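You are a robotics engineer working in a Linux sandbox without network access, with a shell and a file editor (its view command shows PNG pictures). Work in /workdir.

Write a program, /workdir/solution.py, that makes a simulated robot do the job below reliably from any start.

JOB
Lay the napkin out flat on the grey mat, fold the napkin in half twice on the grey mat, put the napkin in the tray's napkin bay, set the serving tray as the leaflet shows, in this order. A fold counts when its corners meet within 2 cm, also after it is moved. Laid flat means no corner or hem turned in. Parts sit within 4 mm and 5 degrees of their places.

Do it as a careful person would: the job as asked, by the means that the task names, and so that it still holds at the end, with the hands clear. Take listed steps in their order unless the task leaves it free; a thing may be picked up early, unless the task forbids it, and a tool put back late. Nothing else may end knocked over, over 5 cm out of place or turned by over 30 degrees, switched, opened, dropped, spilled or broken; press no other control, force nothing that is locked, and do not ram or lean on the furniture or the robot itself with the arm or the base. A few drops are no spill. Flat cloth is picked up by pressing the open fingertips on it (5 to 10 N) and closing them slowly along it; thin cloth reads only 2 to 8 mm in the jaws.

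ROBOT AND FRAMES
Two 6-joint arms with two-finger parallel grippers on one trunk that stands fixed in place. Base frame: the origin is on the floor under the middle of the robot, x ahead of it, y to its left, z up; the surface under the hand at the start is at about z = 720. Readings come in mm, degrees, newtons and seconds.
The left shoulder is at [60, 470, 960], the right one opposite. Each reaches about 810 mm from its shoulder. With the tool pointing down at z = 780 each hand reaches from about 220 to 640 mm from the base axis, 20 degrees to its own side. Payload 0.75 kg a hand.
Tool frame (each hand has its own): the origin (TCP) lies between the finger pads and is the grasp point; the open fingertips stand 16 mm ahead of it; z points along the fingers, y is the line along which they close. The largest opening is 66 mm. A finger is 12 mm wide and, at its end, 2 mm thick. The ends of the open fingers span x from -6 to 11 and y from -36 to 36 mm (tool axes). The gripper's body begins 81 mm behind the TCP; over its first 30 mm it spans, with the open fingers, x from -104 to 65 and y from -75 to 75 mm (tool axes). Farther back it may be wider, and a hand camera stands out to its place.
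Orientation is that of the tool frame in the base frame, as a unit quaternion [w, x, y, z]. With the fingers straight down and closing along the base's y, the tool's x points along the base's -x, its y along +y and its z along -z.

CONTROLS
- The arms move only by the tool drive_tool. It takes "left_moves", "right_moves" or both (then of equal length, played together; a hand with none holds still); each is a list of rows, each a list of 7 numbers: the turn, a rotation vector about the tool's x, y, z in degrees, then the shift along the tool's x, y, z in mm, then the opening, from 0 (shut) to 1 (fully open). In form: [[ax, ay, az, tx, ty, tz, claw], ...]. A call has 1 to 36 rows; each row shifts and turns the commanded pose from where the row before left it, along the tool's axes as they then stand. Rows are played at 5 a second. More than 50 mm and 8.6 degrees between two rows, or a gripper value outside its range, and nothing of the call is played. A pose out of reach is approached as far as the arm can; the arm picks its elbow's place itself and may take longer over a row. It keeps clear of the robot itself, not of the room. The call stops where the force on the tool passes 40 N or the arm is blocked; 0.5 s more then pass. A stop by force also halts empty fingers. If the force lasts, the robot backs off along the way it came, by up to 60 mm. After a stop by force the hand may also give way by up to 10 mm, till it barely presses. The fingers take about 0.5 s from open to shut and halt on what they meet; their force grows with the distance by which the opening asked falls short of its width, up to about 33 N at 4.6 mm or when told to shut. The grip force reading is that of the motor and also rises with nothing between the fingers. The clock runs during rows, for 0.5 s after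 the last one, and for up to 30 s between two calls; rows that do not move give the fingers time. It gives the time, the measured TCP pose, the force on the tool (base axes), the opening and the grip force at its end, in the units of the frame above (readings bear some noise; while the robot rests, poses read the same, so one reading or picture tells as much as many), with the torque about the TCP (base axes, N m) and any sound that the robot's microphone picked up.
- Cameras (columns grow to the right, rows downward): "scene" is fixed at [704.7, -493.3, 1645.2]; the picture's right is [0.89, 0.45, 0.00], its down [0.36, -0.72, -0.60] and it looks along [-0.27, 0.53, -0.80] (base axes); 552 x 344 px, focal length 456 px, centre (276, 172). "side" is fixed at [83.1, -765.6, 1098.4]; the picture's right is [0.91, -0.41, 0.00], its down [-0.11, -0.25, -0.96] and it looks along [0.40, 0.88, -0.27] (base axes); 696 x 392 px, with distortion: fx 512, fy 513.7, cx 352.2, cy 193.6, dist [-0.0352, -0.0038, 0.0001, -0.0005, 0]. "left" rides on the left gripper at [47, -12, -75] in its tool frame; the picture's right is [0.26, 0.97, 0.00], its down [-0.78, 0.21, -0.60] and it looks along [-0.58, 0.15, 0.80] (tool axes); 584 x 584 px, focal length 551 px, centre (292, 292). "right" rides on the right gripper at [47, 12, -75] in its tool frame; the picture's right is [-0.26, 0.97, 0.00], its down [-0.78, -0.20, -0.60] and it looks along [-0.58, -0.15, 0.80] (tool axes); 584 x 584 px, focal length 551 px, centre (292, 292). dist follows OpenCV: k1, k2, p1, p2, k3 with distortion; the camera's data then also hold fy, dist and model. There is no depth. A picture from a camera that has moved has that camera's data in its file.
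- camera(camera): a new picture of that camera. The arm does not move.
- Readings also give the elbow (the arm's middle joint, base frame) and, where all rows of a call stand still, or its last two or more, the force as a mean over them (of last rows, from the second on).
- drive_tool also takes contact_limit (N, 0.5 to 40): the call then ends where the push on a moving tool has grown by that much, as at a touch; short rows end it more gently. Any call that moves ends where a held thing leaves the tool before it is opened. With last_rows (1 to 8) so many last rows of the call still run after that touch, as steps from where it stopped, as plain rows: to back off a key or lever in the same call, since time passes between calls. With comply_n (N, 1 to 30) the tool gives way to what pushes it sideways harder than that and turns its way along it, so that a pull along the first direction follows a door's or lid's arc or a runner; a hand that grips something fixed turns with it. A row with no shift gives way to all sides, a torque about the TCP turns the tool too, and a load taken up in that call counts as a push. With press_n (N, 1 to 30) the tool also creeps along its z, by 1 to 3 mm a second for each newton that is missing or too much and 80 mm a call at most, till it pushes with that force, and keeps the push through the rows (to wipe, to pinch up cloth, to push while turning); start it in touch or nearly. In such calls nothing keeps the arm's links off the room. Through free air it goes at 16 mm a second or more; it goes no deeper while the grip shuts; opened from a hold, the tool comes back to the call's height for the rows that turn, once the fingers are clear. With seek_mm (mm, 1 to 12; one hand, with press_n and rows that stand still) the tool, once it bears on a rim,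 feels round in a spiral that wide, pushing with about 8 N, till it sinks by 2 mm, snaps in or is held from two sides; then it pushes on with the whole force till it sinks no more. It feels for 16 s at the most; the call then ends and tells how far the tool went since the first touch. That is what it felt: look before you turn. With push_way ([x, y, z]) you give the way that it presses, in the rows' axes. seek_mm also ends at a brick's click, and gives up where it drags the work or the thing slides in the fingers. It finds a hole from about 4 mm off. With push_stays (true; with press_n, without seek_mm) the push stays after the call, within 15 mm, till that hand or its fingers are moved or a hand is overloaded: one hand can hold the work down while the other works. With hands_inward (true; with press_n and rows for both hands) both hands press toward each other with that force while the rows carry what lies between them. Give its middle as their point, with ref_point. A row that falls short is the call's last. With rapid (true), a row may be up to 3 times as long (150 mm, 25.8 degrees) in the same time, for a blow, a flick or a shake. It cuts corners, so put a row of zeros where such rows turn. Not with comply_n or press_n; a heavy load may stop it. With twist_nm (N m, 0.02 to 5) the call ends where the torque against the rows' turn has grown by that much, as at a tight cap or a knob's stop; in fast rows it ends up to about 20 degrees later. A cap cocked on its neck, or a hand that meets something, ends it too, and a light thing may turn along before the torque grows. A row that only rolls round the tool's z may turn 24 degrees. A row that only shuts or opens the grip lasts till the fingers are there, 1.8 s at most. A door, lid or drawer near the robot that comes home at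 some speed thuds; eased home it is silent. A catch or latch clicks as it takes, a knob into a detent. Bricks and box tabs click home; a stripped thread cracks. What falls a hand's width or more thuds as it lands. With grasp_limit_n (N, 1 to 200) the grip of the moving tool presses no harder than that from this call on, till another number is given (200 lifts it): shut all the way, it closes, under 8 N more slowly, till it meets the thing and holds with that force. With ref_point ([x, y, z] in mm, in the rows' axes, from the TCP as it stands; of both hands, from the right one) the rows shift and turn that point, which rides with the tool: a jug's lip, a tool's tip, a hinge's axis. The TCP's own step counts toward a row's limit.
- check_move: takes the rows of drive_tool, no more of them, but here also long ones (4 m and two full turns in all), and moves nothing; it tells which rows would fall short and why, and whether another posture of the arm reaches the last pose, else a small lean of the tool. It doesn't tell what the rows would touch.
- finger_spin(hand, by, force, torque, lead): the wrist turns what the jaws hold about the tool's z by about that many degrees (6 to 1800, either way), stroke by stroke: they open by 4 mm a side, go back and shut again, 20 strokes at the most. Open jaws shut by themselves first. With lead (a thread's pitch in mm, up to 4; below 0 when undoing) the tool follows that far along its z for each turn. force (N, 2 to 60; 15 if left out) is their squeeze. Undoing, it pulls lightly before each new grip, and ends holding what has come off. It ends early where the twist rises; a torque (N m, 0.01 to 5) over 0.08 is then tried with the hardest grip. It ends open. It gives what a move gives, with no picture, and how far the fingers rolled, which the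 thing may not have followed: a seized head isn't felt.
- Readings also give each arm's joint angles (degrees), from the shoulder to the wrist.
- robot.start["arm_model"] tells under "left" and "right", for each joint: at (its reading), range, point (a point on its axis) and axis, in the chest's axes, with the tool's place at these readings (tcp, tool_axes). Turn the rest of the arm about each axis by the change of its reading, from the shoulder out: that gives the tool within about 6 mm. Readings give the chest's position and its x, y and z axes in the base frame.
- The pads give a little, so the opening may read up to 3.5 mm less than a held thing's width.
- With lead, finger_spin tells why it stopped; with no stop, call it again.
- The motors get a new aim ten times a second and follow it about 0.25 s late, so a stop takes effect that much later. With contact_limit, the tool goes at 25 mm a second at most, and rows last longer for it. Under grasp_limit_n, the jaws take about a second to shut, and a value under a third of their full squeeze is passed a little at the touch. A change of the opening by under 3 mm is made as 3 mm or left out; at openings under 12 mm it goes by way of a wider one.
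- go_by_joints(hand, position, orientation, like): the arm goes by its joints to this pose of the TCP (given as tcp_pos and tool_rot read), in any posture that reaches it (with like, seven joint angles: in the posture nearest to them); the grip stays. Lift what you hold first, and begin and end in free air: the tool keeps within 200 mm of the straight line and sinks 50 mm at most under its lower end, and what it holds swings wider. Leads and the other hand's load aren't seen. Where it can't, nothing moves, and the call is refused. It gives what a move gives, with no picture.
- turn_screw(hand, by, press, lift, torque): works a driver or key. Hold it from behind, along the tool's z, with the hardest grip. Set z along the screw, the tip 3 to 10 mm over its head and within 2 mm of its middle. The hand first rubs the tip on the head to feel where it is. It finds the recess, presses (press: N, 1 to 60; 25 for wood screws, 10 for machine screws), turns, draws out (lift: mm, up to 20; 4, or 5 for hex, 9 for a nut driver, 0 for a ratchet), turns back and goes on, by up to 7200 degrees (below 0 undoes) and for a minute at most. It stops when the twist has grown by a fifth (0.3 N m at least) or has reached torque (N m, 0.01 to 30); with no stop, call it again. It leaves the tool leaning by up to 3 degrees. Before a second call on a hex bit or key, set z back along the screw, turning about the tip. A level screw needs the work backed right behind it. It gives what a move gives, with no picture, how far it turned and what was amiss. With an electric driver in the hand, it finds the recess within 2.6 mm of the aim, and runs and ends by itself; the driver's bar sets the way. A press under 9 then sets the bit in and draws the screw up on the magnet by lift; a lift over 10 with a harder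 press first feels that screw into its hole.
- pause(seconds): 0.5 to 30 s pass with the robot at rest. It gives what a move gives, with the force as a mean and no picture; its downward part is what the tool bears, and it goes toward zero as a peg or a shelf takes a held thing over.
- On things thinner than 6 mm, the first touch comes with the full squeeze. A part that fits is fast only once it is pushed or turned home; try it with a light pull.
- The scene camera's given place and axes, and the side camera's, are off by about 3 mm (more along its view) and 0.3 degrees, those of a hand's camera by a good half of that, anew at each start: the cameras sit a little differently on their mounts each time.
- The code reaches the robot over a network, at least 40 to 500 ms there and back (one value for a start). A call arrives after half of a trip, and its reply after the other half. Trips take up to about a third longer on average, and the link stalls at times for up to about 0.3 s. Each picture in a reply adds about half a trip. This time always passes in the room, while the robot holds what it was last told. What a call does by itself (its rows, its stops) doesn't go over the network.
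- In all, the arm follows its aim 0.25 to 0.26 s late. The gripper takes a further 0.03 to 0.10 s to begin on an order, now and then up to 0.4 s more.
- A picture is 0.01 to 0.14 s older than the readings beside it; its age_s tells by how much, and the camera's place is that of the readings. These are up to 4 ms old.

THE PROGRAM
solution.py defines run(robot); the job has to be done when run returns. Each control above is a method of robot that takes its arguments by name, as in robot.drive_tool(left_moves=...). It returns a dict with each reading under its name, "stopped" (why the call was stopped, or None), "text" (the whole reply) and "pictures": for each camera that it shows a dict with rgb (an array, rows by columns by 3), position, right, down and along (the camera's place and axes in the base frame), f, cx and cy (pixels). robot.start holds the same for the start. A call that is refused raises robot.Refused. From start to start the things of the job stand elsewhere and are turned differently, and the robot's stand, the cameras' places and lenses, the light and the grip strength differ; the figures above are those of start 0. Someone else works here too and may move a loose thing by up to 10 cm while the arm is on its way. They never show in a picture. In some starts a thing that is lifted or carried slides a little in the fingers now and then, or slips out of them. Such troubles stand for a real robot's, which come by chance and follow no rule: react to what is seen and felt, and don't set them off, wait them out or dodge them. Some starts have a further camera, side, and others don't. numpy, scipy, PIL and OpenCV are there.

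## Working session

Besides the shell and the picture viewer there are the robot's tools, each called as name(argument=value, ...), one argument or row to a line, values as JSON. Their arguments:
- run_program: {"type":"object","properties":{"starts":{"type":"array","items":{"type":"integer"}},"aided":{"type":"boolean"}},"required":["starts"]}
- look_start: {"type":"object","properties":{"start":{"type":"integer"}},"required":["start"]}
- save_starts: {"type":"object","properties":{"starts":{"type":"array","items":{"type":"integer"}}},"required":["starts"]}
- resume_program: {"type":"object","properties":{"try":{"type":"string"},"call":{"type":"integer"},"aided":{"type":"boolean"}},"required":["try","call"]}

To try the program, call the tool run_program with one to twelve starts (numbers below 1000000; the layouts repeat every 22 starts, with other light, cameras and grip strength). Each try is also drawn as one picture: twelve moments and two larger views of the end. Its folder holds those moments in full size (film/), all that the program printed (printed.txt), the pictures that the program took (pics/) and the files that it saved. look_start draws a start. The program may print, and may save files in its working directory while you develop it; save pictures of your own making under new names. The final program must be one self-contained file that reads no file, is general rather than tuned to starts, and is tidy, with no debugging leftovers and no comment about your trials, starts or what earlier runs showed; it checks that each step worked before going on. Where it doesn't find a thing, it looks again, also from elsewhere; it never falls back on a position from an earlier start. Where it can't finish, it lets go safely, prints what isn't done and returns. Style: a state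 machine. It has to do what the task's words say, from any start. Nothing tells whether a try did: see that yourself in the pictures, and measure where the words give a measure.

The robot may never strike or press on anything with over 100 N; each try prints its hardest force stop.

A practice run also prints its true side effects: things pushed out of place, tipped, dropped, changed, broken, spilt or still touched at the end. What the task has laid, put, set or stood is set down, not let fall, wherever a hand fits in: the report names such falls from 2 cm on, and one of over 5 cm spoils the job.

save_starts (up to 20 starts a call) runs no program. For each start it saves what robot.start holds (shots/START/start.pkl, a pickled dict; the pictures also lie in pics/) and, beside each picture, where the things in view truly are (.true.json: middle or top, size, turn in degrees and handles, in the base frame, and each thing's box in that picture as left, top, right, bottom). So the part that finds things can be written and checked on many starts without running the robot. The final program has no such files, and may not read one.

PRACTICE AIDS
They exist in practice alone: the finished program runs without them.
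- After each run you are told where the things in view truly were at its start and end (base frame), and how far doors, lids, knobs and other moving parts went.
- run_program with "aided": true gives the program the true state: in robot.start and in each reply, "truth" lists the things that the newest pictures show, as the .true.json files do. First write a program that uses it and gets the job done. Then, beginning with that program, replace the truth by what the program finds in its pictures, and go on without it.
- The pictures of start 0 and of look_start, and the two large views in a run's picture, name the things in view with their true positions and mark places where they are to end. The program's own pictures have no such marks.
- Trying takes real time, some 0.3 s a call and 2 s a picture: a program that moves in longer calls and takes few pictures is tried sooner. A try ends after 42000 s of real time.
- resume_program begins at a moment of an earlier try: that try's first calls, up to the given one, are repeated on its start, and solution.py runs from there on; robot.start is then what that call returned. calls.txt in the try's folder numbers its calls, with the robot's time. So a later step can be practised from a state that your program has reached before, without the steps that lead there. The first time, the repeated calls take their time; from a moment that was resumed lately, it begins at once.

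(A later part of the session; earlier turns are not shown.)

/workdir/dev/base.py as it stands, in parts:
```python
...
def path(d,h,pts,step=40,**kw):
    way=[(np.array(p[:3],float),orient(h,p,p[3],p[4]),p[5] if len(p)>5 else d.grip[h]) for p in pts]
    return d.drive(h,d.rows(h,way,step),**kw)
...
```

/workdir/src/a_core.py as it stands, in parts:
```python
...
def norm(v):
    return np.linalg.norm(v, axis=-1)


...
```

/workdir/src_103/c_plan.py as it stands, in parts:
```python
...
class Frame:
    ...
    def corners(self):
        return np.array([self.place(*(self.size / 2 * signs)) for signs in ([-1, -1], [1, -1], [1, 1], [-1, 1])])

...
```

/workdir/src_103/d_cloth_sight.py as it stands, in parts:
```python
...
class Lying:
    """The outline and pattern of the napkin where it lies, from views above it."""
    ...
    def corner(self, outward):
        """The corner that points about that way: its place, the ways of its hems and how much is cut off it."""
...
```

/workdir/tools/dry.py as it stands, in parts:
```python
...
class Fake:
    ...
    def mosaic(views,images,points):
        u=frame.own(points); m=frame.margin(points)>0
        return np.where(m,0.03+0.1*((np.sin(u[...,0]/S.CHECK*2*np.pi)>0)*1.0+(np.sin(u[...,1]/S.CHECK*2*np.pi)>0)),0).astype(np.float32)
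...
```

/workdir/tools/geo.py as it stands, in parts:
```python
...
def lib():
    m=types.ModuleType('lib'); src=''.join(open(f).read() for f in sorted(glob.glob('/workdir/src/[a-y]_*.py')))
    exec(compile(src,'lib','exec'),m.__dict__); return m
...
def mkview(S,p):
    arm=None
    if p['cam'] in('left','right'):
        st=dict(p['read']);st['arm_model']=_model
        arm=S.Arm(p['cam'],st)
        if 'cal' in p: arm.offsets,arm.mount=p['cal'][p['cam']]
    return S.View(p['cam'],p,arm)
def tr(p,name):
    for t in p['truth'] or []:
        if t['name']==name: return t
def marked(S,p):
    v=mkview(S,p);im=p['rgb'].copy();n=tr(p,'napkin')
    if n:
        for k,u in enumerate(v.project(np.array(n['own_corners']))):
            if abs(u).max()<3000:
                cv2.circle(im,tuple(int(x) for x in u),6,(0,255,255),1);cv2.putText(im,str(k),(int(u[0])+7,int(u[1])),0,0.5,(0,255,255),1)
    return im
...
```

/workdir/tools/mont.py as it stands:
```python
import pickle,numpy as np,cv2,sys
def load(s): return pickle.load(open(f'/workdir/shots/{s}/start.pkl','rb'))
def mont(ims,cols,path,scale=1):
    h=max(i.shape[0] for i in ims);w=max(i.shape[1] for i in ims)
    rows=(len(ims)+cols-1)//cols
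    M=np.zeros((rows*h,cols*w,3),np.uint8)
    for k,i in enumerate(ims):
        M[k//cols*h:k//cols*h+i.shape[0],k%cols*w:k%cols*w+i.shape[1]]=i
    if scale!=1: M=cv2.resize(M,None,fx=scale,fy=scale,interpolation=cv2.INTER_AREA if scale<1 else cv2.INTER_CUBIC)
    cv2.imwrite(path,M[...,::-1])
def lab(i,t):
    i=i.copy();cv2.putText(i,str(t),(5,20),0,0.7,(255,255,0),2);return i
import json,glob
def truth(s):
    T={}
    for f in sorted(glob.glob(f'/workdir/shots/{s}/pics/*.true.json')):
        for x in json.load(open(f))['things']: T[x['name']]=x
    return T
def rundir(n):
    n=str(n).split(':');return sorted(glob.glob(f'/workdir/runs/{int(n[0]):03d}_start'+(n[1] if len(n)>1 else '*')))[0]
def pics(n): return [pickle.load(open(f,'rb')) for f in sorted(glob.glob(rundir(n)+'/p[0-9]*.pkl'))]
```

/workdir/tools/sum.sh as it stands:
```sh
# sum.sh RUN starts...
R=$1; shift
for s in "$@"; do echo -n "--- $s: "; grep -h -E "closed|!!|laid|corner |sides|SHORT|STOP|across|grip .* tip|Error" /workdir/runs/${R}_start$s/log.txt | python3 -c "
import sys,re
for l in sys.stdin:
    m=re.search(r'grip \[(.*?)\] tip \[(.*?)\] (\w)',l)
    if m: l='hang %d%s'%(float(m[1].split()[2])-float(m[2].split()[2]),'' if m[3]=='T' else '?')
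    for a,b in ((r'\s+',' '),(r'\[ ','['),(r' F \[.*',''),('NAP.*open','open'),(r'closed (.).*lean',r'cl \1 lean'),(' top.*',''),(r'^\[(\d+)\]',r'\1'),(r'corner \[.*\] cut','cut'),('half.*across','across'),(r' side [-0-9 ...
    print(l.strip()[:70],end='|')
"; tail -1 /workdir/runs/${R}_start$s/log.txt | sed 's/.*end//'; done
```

run_program(
  starts=[0,3,5,10,17,18,9,1,12,15],
  aided=true,
)

```text
start 0: the program ran to its end; ended at 236 s after 116 calls; force stops 0; side effects: table napkin is still touched; picture: runs/109_start0/film.png
truly, at the start (base frame, mm): napkin middle [333.0, 119.0, 747.0], its own corners [[267.0, 235.0, 727.0], [263.0, 62.0, 727.0], [325.0, 111.0, 797.0], [442.0, 194.0, 727.0]], 21% lying open; grey mat top [468.0, 520.0, 720.0], turned -90.0 degrees; serving tray middle [363.0, 120.0, 730.0], turned -102.0 degrees; oil cruet middle [547.0, -129.0, 767.0], turned -163.0 degrees; yellow stopper middle [545.0, -200.0, 733.0], turned -137.0 degrees; salt pot middle [290.0, -90.0, 743.0], turned 93.0 degrees; blue lid middle [442.0, -228.0, 732.0], turned -61.0 degrees; oregano pot middle [417.0, -126.0, 743.0], turned -5.0 degrees; green lid middle [299.0, -188.0, 732.0], turned -81.0 degrees; pepper pot middle [219.0, -120.0, 743.0], turned 157.0 degrees; black lid middle [228.0, -198.0, 732.0], turned -110.0 degrees; caper jar middle [393.0, -375.0, 753.0], turned -90.0 degrees; olive oil tin middle [262.0, -375.0, 740.0], turned 0.0 degrees; sea salt box middle [483.0, -370.0, 740.0], turned -86.0 degrees; tray leaflet middle [732.0, -8.0, 853.0], turned -90.0 degrees
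truly, at the end (base frame, mm): napkin middle [527.0, 353.0, 746.0], its own corners [[713.0, 497.0, 725.0], [365.0, 420.0, 723.0], [455.0, 190.0, 895.0], [428.0, 399.0, 720.0]], 41% lying open; grey mat top [468.0, 520.0, 720.0], turned -90.0 degrees; tray's napkin bay top [324.0, 128.0, 726.0], turned -102.0 degrees; serving tray middle [363.0, 120.0, 730.0], turned -102.0 degrees; oil cruet middle [547.0, -129.0, 767.0], turned -163.0 degrees; yellow stopper middle [545.0, -200.0, 733.0], turned -137.0 degrees; salt pot middle [290.0, -90.0, 743.0], turned 93.0 degrees; blue lid middle [442.0, -228.0, 732.0], turned -61.0 degrees; oregano pot middle [417.0, -126.0, 743.0], turned -5.0 degrees; green lid middle [299.0, -188.0, 732.0], turned -81.0 degrees; pepper pot middle [219.0, -120.0, 743.0], turned 157.0 degrees; black lid middle [228.0, -198.0, 732.0], turned -110.0 degrees; tray leaflet middle [732.0, -8.0, 853.0], turned -90.0 degrees
truly, parts that move: brown carton left bottom flap turns from 90 (shut) to 0 (open) degrees: 0 at the start, 0 to 0 on the way, 0 at the end; brown carton left wall turns from 90 (shut) to 0 (open) degrees: 2 at the start, 2 to 2 on the way, 2 at the end; brown carton left top flap turns from 90 (shut) to 0 (open) degrees: 0 at the start, 0 to 0 on the way, 0 at the end
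take_neighbour: the fingers gathered no cloth
take_neighbour: the fingers gathered no cloth

start 3: the program ran to its end; ended at 268 s after 140 calls; force stops 0; side effects: table napkin is still touched; picture: runs/109_start3/film.png
truly, at the start (base frame, mm): napkin middle [459.0, -83.0, 747.0], its own corners [[380.0, 24.0, 727.0], [396.0, -148.0, 727.0], [452.0, -93.0, 797.0], [559.0, 3.0, 727.0]], 21% lying open; grey mat top [568.0, 320.0, 720.0], turned -90.0 degrees; tray's napkin bay top [449.0, -75.0, 726.0], turned -96.0 degrees; serving tray middle [489.0, -79.0, 730.0], turned -96.0 degrees; oil cruet middle [654.0, -321.0, 767.0], turned 137.0 degrees; yellow stopper middle [579.0, -370.0, 733.0], turned 22.0 degrees; salt pot middle [600.0, -454.0, 743.0], turned -26.0 degrees; blue lid middle [311.0, -444.0, 732.0], turned -86.0 degrees; oregano pot middle [478.0, -413.0, 743.0], turned -38.0 degrees; green lid middle [394.0, -305.0, 732.0], turned 136.0 degrees; pepper pot middle [315.0, -332.0, 743.0], turned -85.0 degrees; black lid middle [547.0, -304.0, 732.0], turned 19.0 degrees; olive oil tin middle [362.0, -575.0, 740.0], turned 0.0 degrees; caper jar middle [493.0, -575.0, 753.0], turned -90.0 degrees; sea salt box middle [583.0, -570.0, 740.0], turned -86.0 degrees
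truly, at the end (base frame, mm): napkin middle [487.0, 208.0, 763.0], its own corners [[384.0, 78.0, 897.0], [401.0, 222.0, 725.0], [642.0, 417.0, 727.0], [402.0, 176.0, 722.0]], 22% lying open; grey mat top [568.0, 320.0, 720.0], turned -90.0 degrees; tray's napkin bay top [449.0, -75.0, 726.0], turned -96.0 degrees; serving tray middle [489.0, -79.0, 730.0], turned -96.0 degrees; oil cruet middle [654.0, -321.0, 767.0], turned 137.0 degrees; yellow stopper middle [579.0, -370.0, 733.0], turned 22.0 degrees; salt pot middle [600.0, -454.0, 743.0], turned -26.0 degrees; blue lid middle [311.0, -444.0, 732.0], turned -86.0 degrees; oregano pot middle [478.0, -413.0, 743.0], turned -38.0 degrees; green lid middle [394.0, -305.0, 732.0], turned 136.0 degrees; pepper pot middle [315.0, -332.0, 743.0], turned -85.0 degrees; black lid middle [547.0, -304.0, 732.0], turned 19.0 degrees
truly, parts that move: brown carton left wall turns from 90 (shut) to 0 (open) degrees: 2 at the start, 2 to 2 on the way, 2 at the end
spread: the napkin does not lie flat
take_neighbour: no neighbouring corner lies bare

start 5: the program ran to its end; ended at 195 s after 99 calls; force stops 0; side effects: table napkin is still touched; picture: runs/109_start5/film.png
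truly, at the start (base frame, mm): napkin middle [413.0, 162.0, 747.0], its own corners [[318.0, 256.0, 727.0], [360.0, 88.0, 727.0], [408.0, 152.0, 797.0], [498.0, 263.0, 727.0]], 21% lying open; grey mat top [568.0, 520.0, 720.0], turned -90.0 degrees; tray's napkin bay top [402.0, 168.0, 726.0], turned -87.0 degrees; serving tray middle [442.0, 171.0, 730.0], turned -87.0 degrees; oil cruet middle [634.0, -120.0, 767.0], turned 153.0 degrees; yellow stopper middle [432.0, -130.0, 733.0], turned -69.0 degrees; salt pot middle [583.0, -38.0, 743.0], turned 175.0 degrees; blue lid middle [636.0, -201.0, 732.0], turned 127.0 degrees; oregano pot middle [492.0, -119.0, 743.0], turned -176.0 degrees; green lid middle [548.0, -208.0, 732.0], turned 102.0 degrees; pepper pot middle [337.0, -48.0, 743.0], turned -107.0 degrees; black lid middle [348.0, -145.0, 732.0], turned -71.0 degrees; olive oil tin middle [362.0, -375.0, 740.0], turned 0.0 degrees; caper jar middle [493.0, -375.0, 753.0], turned -90.0 degrees
truly, at the end (base frame, mm): napkin middle [573.0, 323.0, 758.0], its own corners [[744.0, 496.0, 750.0], [474.0, 297.0, 745.0], [456.0, 183.0, 904.0], [490.0, 395.0, 722.0]], 38% lying open; grey mat top [568.0, 520.0, 720.0], turned -90.0 degrees; tray's napkin bay top [400.0, 166.0, 726.0], turned -86.0 degrees; serving tray middle [440.0, 168.0, 730.0], turned -86.0 degrees; oil cruet middle [634.0, -120.0, 767.0], turned 153.0 degrees; yellow stopper middle [432.0, -130.0, 733.0], turned -69.0 degrees; salt pot middle [583.0, -38.0, 743.0], turned 175.0 degrees; blue lid middle [636.0, -201.0, 732.0], turned 127.0 degrees; oregano pot middle [492.0, -119.0, 743.0], turned -176.0 degrees; green lid middle [548.0, -208.0, 732.0], turned 102.0 degrees; pepper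 pot middle [337.0, -48.0, 743.0], turned -107.0 degrees; black lid middle [348.0, -145.0, 732.0], turned -71.0 degrees; tray leaflet middle [816.0, 20.0, 853.0], turned -90.0 degrees
truly, parts that move: brown carton left bottom flap turns from 90 (shut) to 0 (open) degrees: 0 at the start, 0 to 0 on the way, 0 at the end; brown carton left wall turns from 90 (shut) to 0 (open) degrees: 2 at the start, 2 to 2 on the way, 2 at the end; brown carton left top flap turns from 90 (shut) to 0 (open) degrees: 0 at the start, 0 to 0 on the way, 0 at the end; brown carton front bottom flap turns from 90 (shut) to 0 (open) degrees: 0 at the start, 0 to 0 on the way, 0 at the end
take_neighbour: no neighbouring corner lies bare
take_neighbour: no neighbouring corner lies bare

start 10: the program ran to its end; ended at 186 s after 99 calls; force stops 0; side effects: none; picture: runs/109_start10/film.png
truly, at the start (base frame, mm): napkin middle [393.0, 200.0, 747.0], its own corners [[318.0, 310.0, 727.0], [327.0, 138.0, 727.0], [386.0, 191.0, 797.0], [496.0, 282.0, 727.0]], 21% lying open; grey mat top [518.0, 570.0, 720.0], turned -90.0 degrees; tray's napkin bay top [384.0, 209.0, 726.0], turned -98.0 degrees; serving tray middle [423.0, 203.0, 730.0], turned -98.0 degrees; oil cruet middle [350.0, -143.0, 767.0], turned 151.0 degrees; yellow stopper middle [411.0, -47.0, 733.0], turned -2.0 degrees; salt pot middle [269.0, -73.0, 743.0], turned 100.0 degrees; blue lid middle [573.0, -166.0, 732.0], turned -26.0 degrees; oregano pot middle [427.0, -177.0, 743.0], turned 14.0 degrees; green lid middle [478.0, -9.0, 732.0], turned 55.0 degrees; pepper pot middle [255.0, -151.0, 743.0], turned -120.0 degrees; black lid middle [566.0, -64.0, 732.0], turned -8.0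 degrees; brown carton back wall middle [368.0, -665.0, 731.0], turned to 178.0 degrees (shut 90.0, open 0.0); brown carton back top flap middle [454.0, -665.0, 731.0], turned to 0.0 degrees (shut 90.0, open 0.0); brown carton right wall middle [368.0, -700.0, 724.0], turned to 2.0 degrees (shut 90.0, open 0.0); brown carton back bottom flap middle [281.0, -665.0, 731.0], turned to 0.0 degrees (shut 90.0, open 0.0)
truly, at the end (base frame, mm): napkin middle [498.0, 543.0, 721.0], its own corners [[713.0, 687.0, 721.0], [359.0, 750.0, 721.0], [279.0, 398.0, 721.0], [639.0, 326.0, 723.0]], 96% lying open; grey mat top [518.0, 570.0, 720.0], turned -90.0 degrees; tray's napkin bay top [384.0, 208.0, 726.0], turned -98.0 degrees; serving tray middle [423.0, 203.0, 730.0], turned -98.0 degrees; oil cruet middle [350.0, -143.0, 767.0], turned 151.0 degrees; yellow stopper middle [411.0, -47.0, 733.0], turned -2.0 degrees; salt pot middle [269.0, -73.0, 743.0], turned 100.0 degrees; blue lid middle [573.0, -166.0, 732.0], turned -26.0 degrees; oregano pot middle [427.0, -177.0, 743.0], turned 14.0 degrees; green lid middle [478.0, -9.0, 732.0], turned 55.0 degrees; pepper pot middle [255.0, -151.0, 743.0], turned -120.0 degrees; black lid middle [566.0, -64.0, 732.0], turned -8.0 degrees; olive oil tin middle [312.0, -325.0, 740.0], turned 0.0 degrees; caper jar middle [443.0, -325.0, 753.0], turned -90.0 degrees; brown carton left bottom flap middle [285.0, -490.0, 728.0], turned to 0.0 degrees (shut 90.0, open 0.0); brown carton left wall middle [368.0, -490.0, 728.0], turned to 2.0 degrees (shut 90.0, open 0.0)
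truly, parts that move: brown carton back wall turns from 90 (shut) to 0 (open) degrees: 178 at the start, 178 to 178 on the way, 178 at the end; brown carton back top flap turns from 90 (shut) to 0 (open) degrees: 0 at the start, 0 to 0 on the way, 0 at the end; brown carton right wall turns from 90 (shut) to 0 (open) degrees: 2 at the start, 2 to 2 on the way, 2 at the end; brown carton back bottom flap turns from 90 (shut) to 0 (open) degrees: 0 at the start, 0 to 0 on the way, 0 at the end; brown carton left bottom flap turns from 90 (shut) to 0 (open) degrees: 0 at the start, 0 to 0 on the way, 0 at the end; brown carton left wall turns from 90 (shut) to 0 (open) degrees: 2 at the start, 2 to 2 on the way, 2 at the end; brown carton front bottom flap turns from 90 (shut) to 0 (open) degrees: 0 at the start, 0 to 0 on the way, 0 at the end; brown carton left top flap turns from 90 (shut) to 0 (open) degrees: 0 at the start, 0 to 0 on the way, 0 at the end

start 17: the program ran to its end; ended at 187 s after 93 calls; force stops 0; side effects: none; picture: runs/109_start17/film.png
truly, at the start (base frame, mm): napkin middle [353.0, 30.0, 747.0], its own corners [[290.0, 147.0, 727.0], [281.0, -25.0, 727.0], [345.0, 21.0, 797.0], [464.0, 101.0, 727.0]], 21% lying open; grey mat top [468.0, 420.0, 720.0], turned -90.0 degrees; tray's napkin bay top [344.0, 39.0, 726.0], turned -104.0 degrees; serving tray middle [383.0, 30.0, 730.0], turned -104.0 degrees; oil cruet middle [512.0, -187.0, 767.0], turned -7.0 degrees; yellow stopper middle [425.0, -185.0, 733.0], turned -169.0 degrees; salt pot middle [311.0, -214.0, 743.0], turned 176.0 degrees; blue lid middle [394.0, -286.0, 732.0], turned 86.0 degrees; oregano pot middle [536.0, -288.0, 743.0], turned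 -164.0 degrees; green lid middle [312.0, -302.0, 732.0], turned -73.0 degrees; pepper pot middle [222.0, -200.0, 743.0], turned -65.0 degrees; black lid middle [244.0, -303.0, 732.0], turned 99.0 degrees; caper jar middle [393.0, -475.0, 753.0], turned -90.0 degrees; olive oil tin middle [262.0, -475.0, 740.0], turned 0.0 degrees; sea salt box middle [483.0, -470.0, 740.0], turned -86.0 degrees; tray leaflet middle [730.0, -124.0, 853.0], turned -90.0 degrees
truly, at the end (base frame, mm): napkin middle [466.0, 372.0, 721.0], its own corners [[685.0, 515.0, 721.0], [334.0, 582.0, 721.0], [245.0, 232.0, 721.0], [605.0, 156.0, 721.0]], 97% lying open; grey mat top [468.0, 420.0, 720.0], turned -90.0 degrees; tray's napkin bay top [344.0, 39.0, 726.0], turned -104.0 degrees; serving tray middle [383.0, 30.0, 730.0], turned -104.0 degrees; oil cruet middle [512.0, -187.0, 767.0], turned -7.0 degrees; yellow stopper middle [425.0, -185.0, 733.0], turned -169.0 degrees; salt pot middle [311.0, -214.0, 743.0], turned 176.0 degrees; blue lid middle [394.0, -286.0, 732.0], turned 86.0 degrees; oregano pot middle [536.0, -288.0, 743.0], turned -164.0 degrees; green lid middle [312.0, -302.0, 732.0], turned -73.0 degrees; pepper pot middle [222.0, -200.0, 743.0], turned -65.0 degrees; black lid middle [244.0, -303.0, 732.0], turned 99.0 degrees; olive oil tin middle [262.0, -475.0, 740.0], turned 0.0 degrees; caper jar middle [393.0, -475.0, 753.0], turned -90.0 degrees; sea salt box middle [483.0, -470.0, 740.0], turned -86.0 degrees
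truly, parts that move: brown carton left wall turns from 90 (shut) to 0 (open) degrees: 2 at the start, 2 to 2 on the way, 2 at the end

start 18: the program ran to its end; ended at 218 s after 109 calls; force stops 0; side effects: none; picture: runs/109_start18/film.png
truly, at the start (base frame, mm): napkin middle [352.0, 164.0, 747.0], its own corners [[247.0, 246.0, 727.0], [307.0, 84.0, 727.0], [348.0, 153.0, 797.0], [425.0, 273.0, 727.0]], 21% lying open; grey mat top [468.0, 520.0, 720.0], turned -90.0 degrees; serving tray middle [379.0, 175.0, 730.0], turned -81.0 degrees; oil cruet middle [503.0, -117.0, 767.0], turned -167.0 degrees; yellow stopper middle [572.0, -83.0, 733.0], turned -58.0 degrees; salt pot middle [423.0, -112.0, 743.0], turned 78.0 degrees; blue lid middle [464.0, -202.0, 732.0], turned -100.0 degrees; oregano pot middle [335.0, -61.0, 743.0], turned 7.0 degrees; green lid middle [235.0, -243.0, 732.0], turned 81.0 degrees; pepper pot middle [320.0, -173.0, 743.0], turned -131.0 degrees; black lid middle [209.0, -98.0, 732.0], turned -131.0 degrees; caper jar middle [393.0, -375.0, 753.0], turned -90.0 degrees; olive oil tin middle [262.0, -375.0, 740.0], turned 0.0 degrees; tray leaflet middle [704.0, -18.0, 853.0], turned -89.0 degrees; sea salt box middle [483.0, -370.0, 740.0], turned -86.0 degrees
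truly, at the end (base frame, mm): napkin middle [448.0, 550.0, 721.0], its own corners [[653.0, 714.0, 721.0], [286.0, 752.0, 722.0], [242.0, 383.0, 721.0], [607.0, 345.0, 726.0]], 99% lying open; grey mat top [468.0, 520.0, 720.0], turned -90.0 degrees; serving tray middle [379.0, 175.0, 730.0], turned -81.0 degrees; oil cruet middle [503.0, -117.0, 767.0], turned -167.0 degrees; yellow stopper middle [572.0, -83.0, 733.0], turned -58.0 degrees; salt pot middle [423.0, -112.0, 743.0], turned 78.0 degrees; blue lid middle [464.0, -202.0, 732.0], turned -100.0 degrees; oregano pot middle [335.0, -61.0, 743.0], turned 7.0 degrees; green lid middle [235.0, -243.0, 732.0], turned 81.0 degrees; pepper pot middle [320.0, -173.0, 743.0], turned -131.0 degrees; black lid middle [209.0, -98.0, 732.0], turned -131.0 degrees; olive oil tin middle [262.0, -375.0, 740.0], turned 0.0 degrees; caper jar middle [393.0, -375.0, 753.0], turned -90.0 degrees; sea salt box middle [483.0, -370.0, 740.0], turned -86.0 degrees; brown carton left bottom flap middle [235.0, -540.0, 728.0], turned to 0.0 degrees (shut 90.0, open 0.0); brown carton left wall middle [318.0, -540.0, 728.0], turned to 2.0 degrees (shut 90.0, open 0.0)
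truly, parts that move: brown carton left bottom flap turns from 90 (shut) to 0 (open) degrees: 0 at the start, 0 to 0 on the way, 0 at the end; brown carton left wall turns from 90 (shut) to 0 (open) degrees: 2 at the start, 2 to 2 on the way, 2 at the end; brown carton left top flap turns from 90 (shut) to 0 (open) degrees: 0 at the start, 0 to 0 on the way, 0 at the end

start 9: the program ran to its end; ended at 311 s after 152 calls; force stops 0; side effects: table napkin is still touched; picture: runs/109_start9/film.png
truly, at the start (base frame, mm): napkin middle [452.0, 27.0, 747.0], its own corners [[361.0, 125.0, 727.0], [395.0, -45.0, 727.0], [446.0, 17.0, 797.0], [541.0, 124.0, 727.0]], 21% lying open; grey mat top [568.0, 420.0, 720.0], turned -90.0 degrees; serving tray middle [480.0, 34.0, 730.0], turned -90.0 degrees; oil cruet middle [582.0, -164.0, 767.0], turned -160.0 degrees; yellow stopper middle [621.0, -247.0, 733.0], turned -64.0 degrees; salt pot middle [481.0, -214.0, 743.0], turned -95.0 degrees; blue lid middle [553.0, -298.0, 732.0], turned -81.0 degrees; oregano pot middle [391.0, -186.0, 743.0], turned -90.0 degrees; green lid middle [440.0, -292.0, 732.0], turned 14.0 degrees; pepper pot middle [313.0, -213.0, 743.0], turned -96.0 degrees; black lid middle [339.0, -299.0, 732.0], turned -102.0 degrees; olive oil tin middle [362.0, -475.0, 740.0], turned 0.0 degrees
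truly, at the end (base frame, mm): napkin middle [515.0, 257.0, 748.0], its own corners [[719.0, 431.0, 730.0], [387.0, 308.0, 721.0], [414.0, 110.0, 905.0], [380.0, 342.0, 721.0]], 42% lying open; grey mat top [568.0, 420.0, 720.0], turned -90.0 degrees; tray's napkin bay top [440.0, 34.0, 726.0], turned -90.0 degrees; serving tray middle [480.0, 34.0, 730.0], turned -90.0 degrees; oil cruet middle [582.0, -164.0, 767.0], turned -160.0 degrees; yellow stopper middle [621.0, -247.0, 733.0], turned -64.0 degrees; salt pot middle [481.0, -214.0, 743.0], turned -95.0 degrees; blue lid middle [553.0, -298.0, 732.0], turned -81.0 degrees; oregano pot middle [391.0, -186.0, 743.0], turned -90.0 degrees; green lid middle [440.0, -292.0, 732.0], turned 14.0 degrees; pepper pot middle [313.0, -213.0, 743.0], turned -96.0 degrees; black lid middle [339.0, -299.0, 732.0], turned -102.0 degrees; tray leaflet middle [798.0, -36.0, 853.0], turned -98.0 degrees
truly, parts that move: brown carton left bottom flap turns from 90 (shut) to 0 (open) degrees: 0 at the start, 0 to 0 on the way, 0 at the end; brown carton left wall turns from 90 (shut) to 0 (open) degrees: 2 at the start, 2 to 2 on the way, 2 at the end; brown carton left top flap turns from 90 (shut) to 0 (open) degrees: 0 at the start, 0 to 0 on the way, 0 at the end
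take_neighbour: no neighbouring corner lies bare
take_neighbour: no neighbouring corner lies bare

start 1: the program ran to its end; ended at 206 s after 96 calls; force stops 0; side effects: none; picture: runs/109_start1/film.png
truly, at the start (base frame, mm): napkin middle [408.0, -7.0, 747.0], its own corners [[329.0, 100.0, 727.0], [344.0, -72.0, 727.0], [401.0, -16.0, 797.0], [508.0, 79.0, 727.0]], 21% lying open; grey mat top [518.0, 370.0, 720.0], turned -90.0 degrees; serving tray middle [437.0, -3.0, 730.0], turned -96.0 degrees; oil cruet middle [522.0, -203.0, 767.0], turned -63.0 degrees; yellow stopper middle [449.0, -365.0, 733.0], turned 148.0 degrees; salt pot middle [429.0, -223.0, 743.0], turned -86.0 degrees; blue lid middle [502.0, -304.0, 732.0], turned -116.0 degrees; oregano pot middle [615.0, -254.0, 743.0], turned 167.0 degrees; green lid middle [365.0, -326.0, 732.0], turned -75.0 degrees; pepper pot middle [268.0, -273.0, 743.0], turned -67.0 degrees; black lid middle [283.0, -357.0, 732.0], turned -69.0 degrees; caper jar middle [443.0, -525.0, 753.0], turned -90.0 degrees
truly, at the end (base frame, mm): napkin middle [501.0, 354.0, 721.0], its own corners [[732.0, 482.0, 721.0], [387.0, 577.0, 721.0], [270.0, 232.0, 725.0], [622.0, 124.0, 727.0]], 98% lying open; grey mat top [518.0, 370.0, 720.0], turned -90.0 degrees; tray's napkin bay top [398.0, 1.0, 726.0], turned -96.0 degrees; serving tray middle [437.0, -3.0, 730.0], turned -96.0 degrees; oil cruet middle [522.0, -203.0, 767.0], turned -63.0 degrees; yellow stopper middle [449.0, -365.0, 733.0], turned 148.0 degrees; salt pot middle [429.0, -223.0, 743.0], turned -86.0 degrees; blue lid middle [502.0, -304.0, 732.0], turned -116.0 degrees; oregano pot middle [615.0, -254.0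, 743.0], turned 167.0 degrees; green lid middle [365.0, -326.0, 732.0], turned -75.0 degrees; pepper pot middle [268.0, -273.0, 743.0], turned -67.0 degrees; black lid middle [283.0, -357.0, 732.0], turned -69.0 degrees; olive oil tin middle [312.0, -525.0, 740.0], turned 0.0 degrees; caper jar middle [443.0, -525.0, 753.0], turned -90.0 degrees
truly, parts that move: brown carton left bottom flap turns from 90 (shut) to 0 (open) degrees: 0 at the start, 0 to 0 on the way, 0 at the end; brown carton left wall turns from 90 (shut) to 0 (open) degrees: 2 at the start, 2 to 2 on the way, 2 at the end

start 12: the program ran to its end; ended at 351 s after 195 calls; force stops 0; side effects: table napkin is still touched; picture: runs/109_start12/film.png
truly, at the start (base frame, mm): napkin middle [470.0, -55.0, 747.0], its own corners [[391.0, 53.0, 727.0], [407.0, -119.0, 727.0], [463.0, -64.0, 797.0], [570.0, 32.0, 727.0]], 21% lying open; grey mat top [568.0, 320.0, 720.0], turned -90.0 degrees; serving tray middle [500.0, -50.0, 730.0], turned -96.0 degrees; oil cruet middle [653.0, -349.0, 767.0], turned -63.0 degrees; yellow stopper middle [638.0, -282.0, 733.0], turned 119.0 degrees; salt pot middle [502.0, -270.0, 743.0], turned -93.0 degrees; blue lid middle [487.0, -378.0, 732.0], turned 43.0 degrees; oregano pot middle [422.0, -300.0, 743.0], turned -60.0 degrees; green lid middle [396.0, -407.0, 732.0], turned -133.0 degrees; pepper pot middle [310.0, -296.0, 743.0], turned 149.0 degrees; black lid middle [301.0, -384.0, 732.0], turned -100.0 degrees; caper jar middle [493.0, -575.0, 753.0], turned -90.0 degrees; olive oil tin middle [362.0, -575.0, 740.0], turned 0.0 degrees; sea salt box middle [583.0, -570.0, 740.0], turned -86.0 degrees
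truly, at the end (base frame, mm): napkin middle [699.0, 205.0, 959.0], its own corners [[613.0, 55.0, 1139.0], [755.0, 378.0, 1097.0], [786.0, 381.0, 788.0], [647.0, 42.0, 775.0]], 15% lying open; grey mat top [568.0, 320.0, 720.0], turned -90.0 degrees; tray's napkin bay top [460.0, -46.0, 726.0], turned -96.0 degrees; serving tray middle [500.0, -50.0, 730.0], turned -96.0 degrees; oil cruet middle [653.0, -349.0, 767.0], turned -63.0 degrees; yellow stopper middle [638.0, -282.0, 733.0], turned 119.0 degrees; salt pot middle [502.0, -270.0, 743.0], turned -93.0 degrees; blue lid middle [487.0, -378.0, 732.0], turned 43.0 degrees; oregano pot middle [422.0, -300.0, 743.0], turned -60.0 degrees; green lid middle [396.0, -407.0, 732.0], turned -133.0 degrees; pepper pot middle [310.0, -296.0, 743.0], turned 149.0 degrees; black lid middle [301.0, -384.0, 732.0], turned -100.0 degrees; tray leaflet middle [803.0, -190.0, 853.0], turned -90.0 degrees
truly, parts that move: brown carton left bottom flap turns from 90 (shut) to 0 (open) degrees: 0 at the start, 0 to 0 on the way, 0 at the end
spread: the napkin does not lie flat
line 1374, in run
    try: job.run(state)
         ~~~~~~~^^^^^^^
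  File "solution.py", line 1291, in run
    state = getattr(self, state)()
  File "solution.py", line 1050, in lay_flat
    body.wait(1.5)
    ~~~~~~~~~^^^^^
  File "solution.py", line 384, in wait
    self.take(self.robot.pause(seconds=seconds))
              ~~~~~~~~~~~~~~~~^^^^^^^^^^^^^^^^^
  File "solution.py", line 1310, in call
    if time.time() - _D.t0 > O('real', 2400): raise SystemError('out of real time')
                                              ^^^^^^^^^^^^^^^^^^^^^^^^^^^^^^^^^^^^^
SystemError: out of real time

start 15: the program ran to its end; ended at 264 s after 146 calls; force stops 2, the hardest at 46 N; side effects: table napkin is still touched; picture: runs/109_start15/film.png
truly, at the start (base frame, mm): napkin middle [463.0, 75.0, 747.0], its own corners [[397.0, 191.0, 727.0], [392.0, 18.0, 727.0], [455.0, 67.0, 797.0], [572.0, 149.0, 727.0]], 21% lying open; grey mat top [568.0, 420.0, 720.0], turned -90.0 degrees; serving tray middle [493.0, 75.0, 730.0], turned -103.0 degrees; oil cruet middle [620.0, -204.0, 767.0], turned -150.0 degrees; yellow stopper middle [626.0, -287.0, 733.0], turned -177.0 degrees; salt pot middle [481.0, -202.0, 743.0], turned -73.0 degrees; blue lid middle [538.0, -285.0, 732.0], turned -99.0 degrees; oregano pot middle [548.0, -218.0, 743.0], turned -94.0 degrees; green lid middle [388.0, -306.0, 732.0], turned -72.0 degrees; pepper pot middle [312.0, -167.0, 743.0], turned 160.0 degrees; black lid middle [389.0, -220.0, 732.0], turned -132.0 degrees; olive oil tin middle [362.0, -475.0, 740.0], turned 0.0 degrees; caper jar middle [493.0, -475.0, 753.0], turned -90.0 degrees; sea salt box middle [583.0, -470.0, 740.0], turned -86.0 degrees
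truly, at the end (base frame, mm): napkin middle [360.0, -5.0, 1205.0], its own corners [[348.0, 41.0, 1418.0], [413.0, 23.0, 1152.0], [369.0, -42.0, 964.0], [359.0, 44.0, 1109.0]], 8% lying open; grey mat top [568.0, 420.0, 720.0], turned -90.0 degrees; serving tray middle [491.0, 71.0, 730.0], turned -102.0 degrees; oil cruet middle [620.0, -204.0, 767.0], turned -150.0 degrees; yellow stopper middle [626.0, -287.0, 733.0], turned -177.0 degrees; salt pot middle [481.0, -202.0, 743.0], turned -73.0 degrees; blue lid middle [538.0, -285.0, 732.0], turned -99.0 degrees; oregano pot middle [548.0, -218.0, 743.0], turned -94.0 degrees; green lid middle [388.0, -306.0, 732.0], turned -72.0 degrees; pepper pot middle [312.0, -167.0, 743.0], turned 160.0 degrees; black lid middle [389.0, -220.0, 732.0], turned -132.0 degrees
truly, parts that move: brown carton left top flap turns from 90 (shut) to 0 (open) degrees: 0 at the start, 0 to 0 on the way, 0 at the end; brown carton left wall turns from 90 (shut) to 0 (open) degrees: 2 at the start, 2 to 2 on the way, 2 at the end
lay_flat: stopped in row 13 (left hand): the arm was blocked; the commanded pose is now the measured one
, 2] * 70)
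    ~~~~~~~~~~~~~^^^^^^^^^^^^^^^^^^^^^^^^^^^^^^
  File "solution.py", line 960, in close_on
    _D.tag = 'near!'; self.body.view(arm)  #D
                      ~~~~~~~~~~~~~~^^^^^
  File "solution.py", line 381, in view
    return View(name, self.robot.camera(camera=name)["pictures"][name], arm)
                      ~~~~~~~~~~~~~~~~~^^^^^^^^^^^^^
  File "solution.py", line 1310, in call
    if time.time() - _D.t0 > O('real', 2400): raise SystemError('out of real time')
                                              ^^^^^^^^^^^^^^^^^^^^^^^^^^^^^^^^^^^^^
SystemError: out of real time
```

```bash
cd /workdir; sh tools/sum.sh 109 0 3 5 10 17 18 9 1 12 15
```

```text
--- 0: hang 459|49 cl r lean 49 yaw 3.3 w 1.5|58 cut 4 apart 314 held -73 -66|66 !! take_neighbour the fingers gathered no cloth|hang 463|76 across 6|84 cl l lean 153 yaw -11 w 1.5|hang 443|100 cl r lean 112 yaw 65 w 1.5|108 cut 5 apart 314 held -73 -66|116 !! take_neighbour the fingers gathered no cloth| t=235.5 real=711
--- 3: hang 451|51 cl r lean 43 yaw -0.1 w 1.5|60 cut 4 apart 289 held -78 -71|72 laid open 0.88|96 sides [360 371 378 364] cuts [6 6 14 17]|96 !! spread the napkin does not lie flat|hang 447|131 cl r lean 78 yaw 13 w 1.5|140 cut 31 apart 212 held -50 -70|140 !! take_neighbour no neighbouring corner lies bare| t=267.9 real=706
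--- 5: hang 463|50 cl r lean 81 yaw 15 w 1.7|59 cut 28 apart 256 held -70 -71|59 !! take_neighbour no neighbouring corner lies bare|hang 439|69 across 5|75 cl l lean 154 yaw -7.1 w 1.7|hang 478|91 cl r lean 108 yaw 39 w 1.4|99 cut 31 apart 289 held -81 -76|99 !! take_neighbour no neighbouring corner lies bare| t=195.2 real=616
--- 10: hang 451|50 cl r lean 85 yaw 24 w 1.7|59 cut 4 apart 311 held -75 -70|71 laid open 0.89|99 sides [372 371 373 364 ] cuts [4 6 13 8]| t=186.1 real=602
--- 17: hang 450|50 cl r lean 84 yaw 20 w 1.4|59 cut 4 apart 306 held -72 -64|71 laid open 0.87|93 sides [373 375 374 364] cuts [6 7 14 10]| t=186.1 real=536
--- 18: hang 459|49 cl r lean 68 yaw 9.0 w 1.5|58 cut 3 apart 337 held -75 -68|70 laid open 0.82|109 sides [377 374 379 381 ] cuts [5 4 14 9]| t=217.6 real=580
--- 9: hang 423|hang 435|hang 419|57 across 16|63 cl r lean 152 yaw 118 w 1.9|hang 427|73 across 8|79 cl l lean 153 yaw -11 w 1.5|hang 447|95 cl r lean 68 yaw 3.8 w 1.9|104 cut 31 apart 254 held -70 -70|104 !! take_neighbour no neighbouring corner lies bare|hang 399|hang 411|121 across 11|127 cl l lean 145 yaw -95 w 1.5|hang 459|143 cl r lean 75 yaw 7.6 w 1.5|152 cut 24 apart 291 held -72 -69|152 !! take_neighbour no neighbouring corner lies bare| t=310.1 real=923
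--- 1: hang 471|50 cl r lean 64 yaw 3.7 w 1.4|59 cut 4 apart 294 held -72 -66|71 laid open 0.9|96 sides [367 375 381 367] cuts [5 3 14 8]| t=205.7 real=573
--- 12: hang 403|hang 411|hang 403|57 across 1|65 cl r lean 151 yaw 42 w 1.7|hang 443|75 across 3|81 cl l lean 145 yaw -8.4 w 1.7|hang 463|97 cl r lean 12 yaw 135 w 1.5|102 SHORT right hand row 2 (row 2: the arm can't take that pose from t|103 SHORT right hand row 3 (row 3: the arm can't take that pose from t|108 cut 3 apart 282 held -82 -79|120 laid open 0.82|144 sides [364 369 380 379] cuts [5 22 13 6]|144 !! spread the napkin does not lie flat|hang 443|179 cl r lean 89 yaw 19 w 1.5|187 cut 5 apart 291 held -76 -68|if time.time() - _D.t0 > O('real', 2400): raise SystemError('out of re|SystemError: out of real time| t=351.4 real=1005
--- 15: hang 395|hang 399|hang 391|57 across 6|63 cl r lean 153 yaw 118 w 2.1|hang 423|73 across 11|79 cl l lean 152 yaw -39 w 1.6|hang 474|96 cl r lean 65 yaw 111 w 1.6|105 cut 14 apart 206 held -67 -86|108 STOP drive_tool stopped in row 1 (left hand): the force on the too|110 STOP drive_tool stopped in row 3 (left hand): the force on the too|117 STOP drive_tool stopped in row 13 (left hand): the arm was blocked|117 !! lay_flat stopped in row 13 (left hand): the arm was blocked; th|hang 455|127 across 13|135 cl l lean 152 yaw -16 w 1.8|hang 474|if time.time() - _D.t0 > O('real', 2400): raise SystemError('out of re|SystemError: out of real time| t=263.9 real=1001
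```

```bash
cd /workdir && python3 tools/st.py "[('109:%d'%s,'take_neighbour',k) for s,k in ((0,0),(3,1),(5,0),(5,1),(9,0),(9,1),(15,0),(10,0),(17,0),(18,0),(1,0),(12,0))]" 330 "(230,630,130,530)" 4; cp view/m.png view/m1.png; python3 tools/st.py "[('109:%d'%s,'spread',k) for s,k in ((3,1),(10,1),(17,1),(18,2),(1,1),(12,1))]" 480 "(200,800,100,790)" 3; grep -h pinch runs/109_start0/log.txt
```

```text
[35]    pinch [290.  206.  728.4] tips [-1.5 -1.8  0.3] w 1.5 F [ 0.4 -1.4 10.7]
[64]    pinch [404.7 420.1 722.8] tips [ 0.3 -0.5  0.2] w 0.0 F [ 0.1  0.2 11.9]
[114]    pinch [405.1 421.7 723. ] tips [0.9 0.4 0. ] w 0.0 F [-2.   0.2  6.7]
```

View /workdir/view/m1.png

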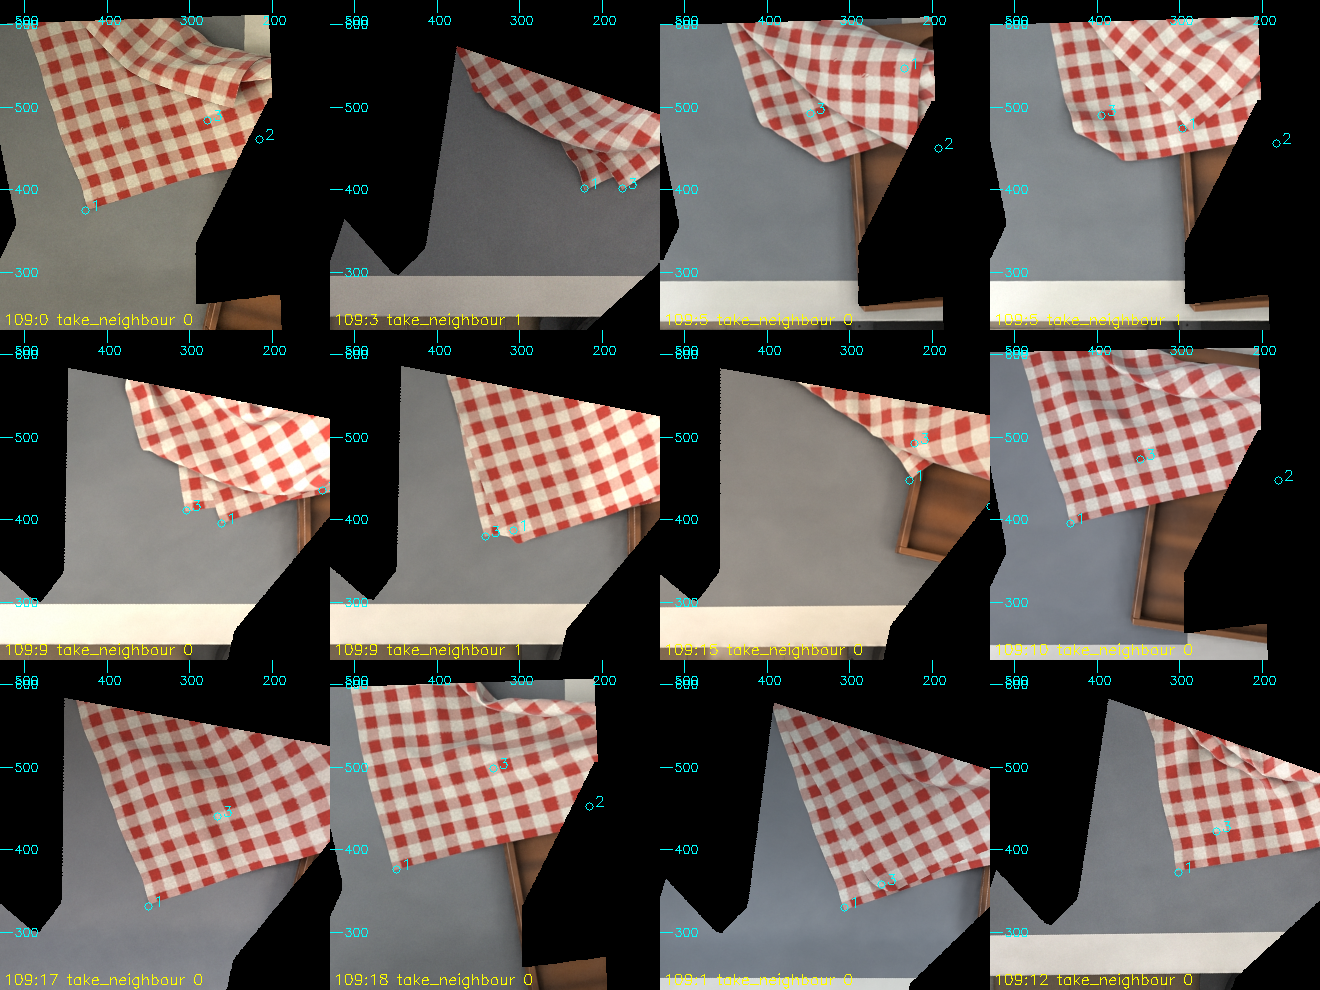

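View /workdir/view/m.png

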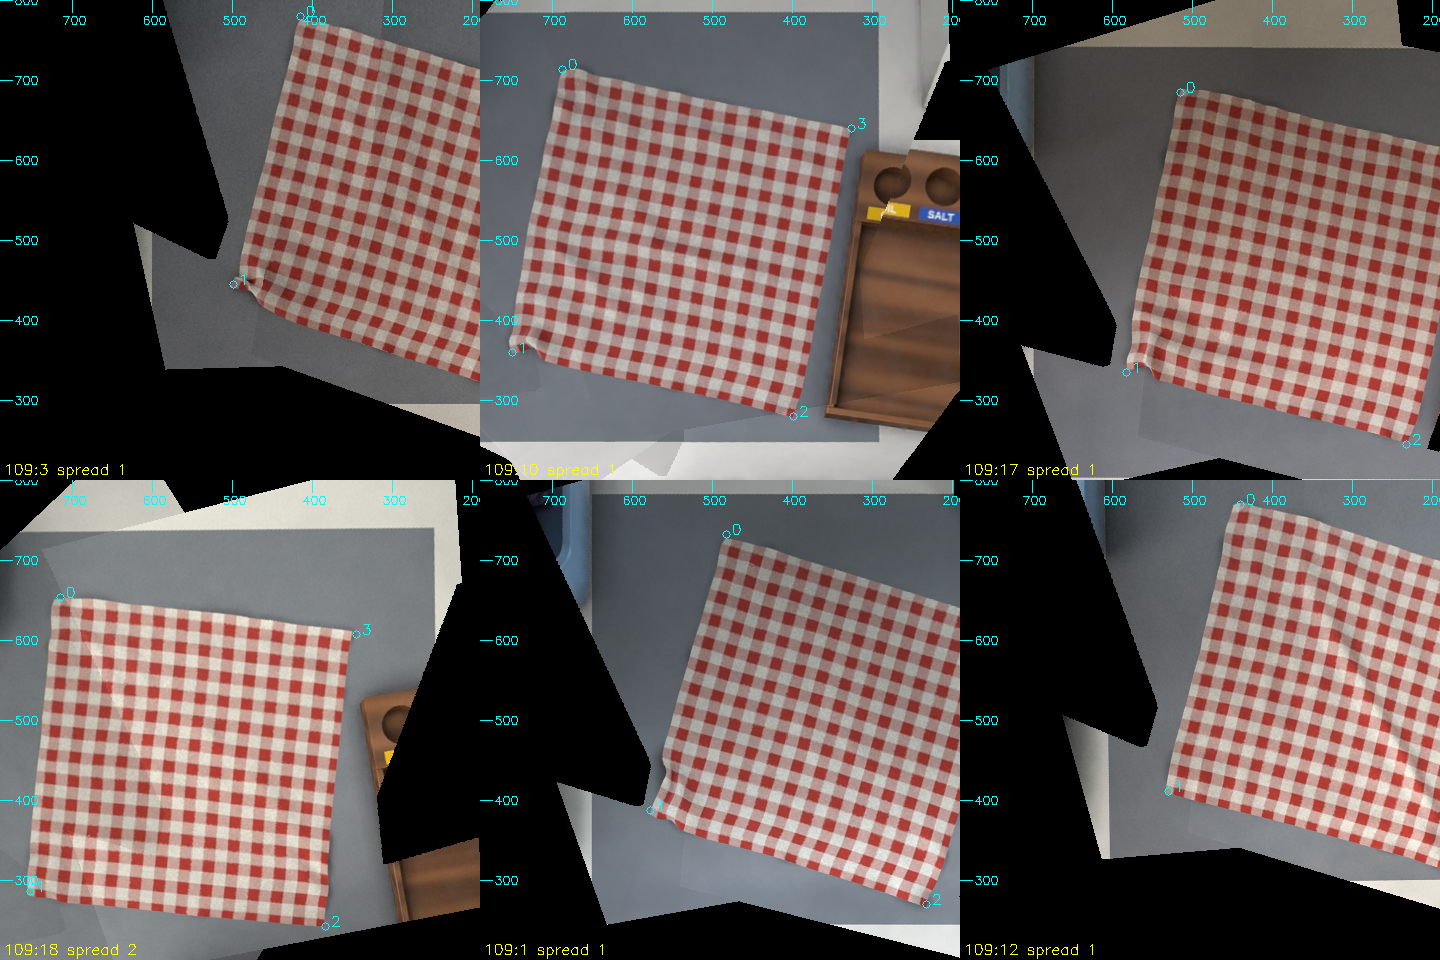

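```bash
cd /workdir && cat > tools/looks.py <<'E'
import sys;sys.path.insert(0,'/workdir/tools')
from geo import *
import warnings;warnings.simplefilter('ignore')
def looks(r,st):
    P=pics(r);G=[]
    for i,p in enumerate(P):
        if p['tag']=='down' and p['state']==st:
            if i and P[i-1]['tag']=='down' and P[i-1]['state']==st and G and p['calls']-P[i-1]['calls']<4: G[-1].append(p)
            else: G.append([p])
    return G
E
python3 - <<'E'
import sys;sys.path.insert(0,'tools')
from looks import *
S=lib();ims=[]
for r,k in [('108:10',1),('108:10',2),('108:1',1),('108:1',3),('108:1',4),('108:15',-1),('108:18',1),('109:3',1),('109:10',1),('109:17',1),('109:18',2),('109:1',1),('109:12',1),('103:5',-1)]:
    G=looks(r,'spread')[k];V=[mkview(S,p) for p in G];L=S.Lying(V);T=np.array(tr(G[-1],'napkin')['own_corners'])
    C=L.corners();off=np.median([c-T[np.argmin(S.norm(T-c))] for c in C],0)
    for a in (-135,-45,45,135):
        c,h,cut=L.corner(L.frame.yaw+a);u=np.arange(-15,75,0.8);X=c+u[:,None,None]*h[0]+u[None,:,None]*h[1]
        im=np.nan_to_num(S.mosaic(V,[v.rgb for v in V],X)).astype(np.uint8).copy();t=T[np.argmin(S.norm(T-c))]+off-c
        cv2.circle(im,(int((t@h[1]+15)/.8),int((t@h[0]+15)/.8)),3,(0,255,255),1);cv2.circle(im,(19,19),1,(0,255,0),1)
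        cv2.putText(im,f'{r[1:]},{k} c{cut:.0f}',(2,108),0,0.38,(255,255,0),1);ims.append(im)
mont(ims,12,'view/m.png')
E
```

```text
(no output)
```

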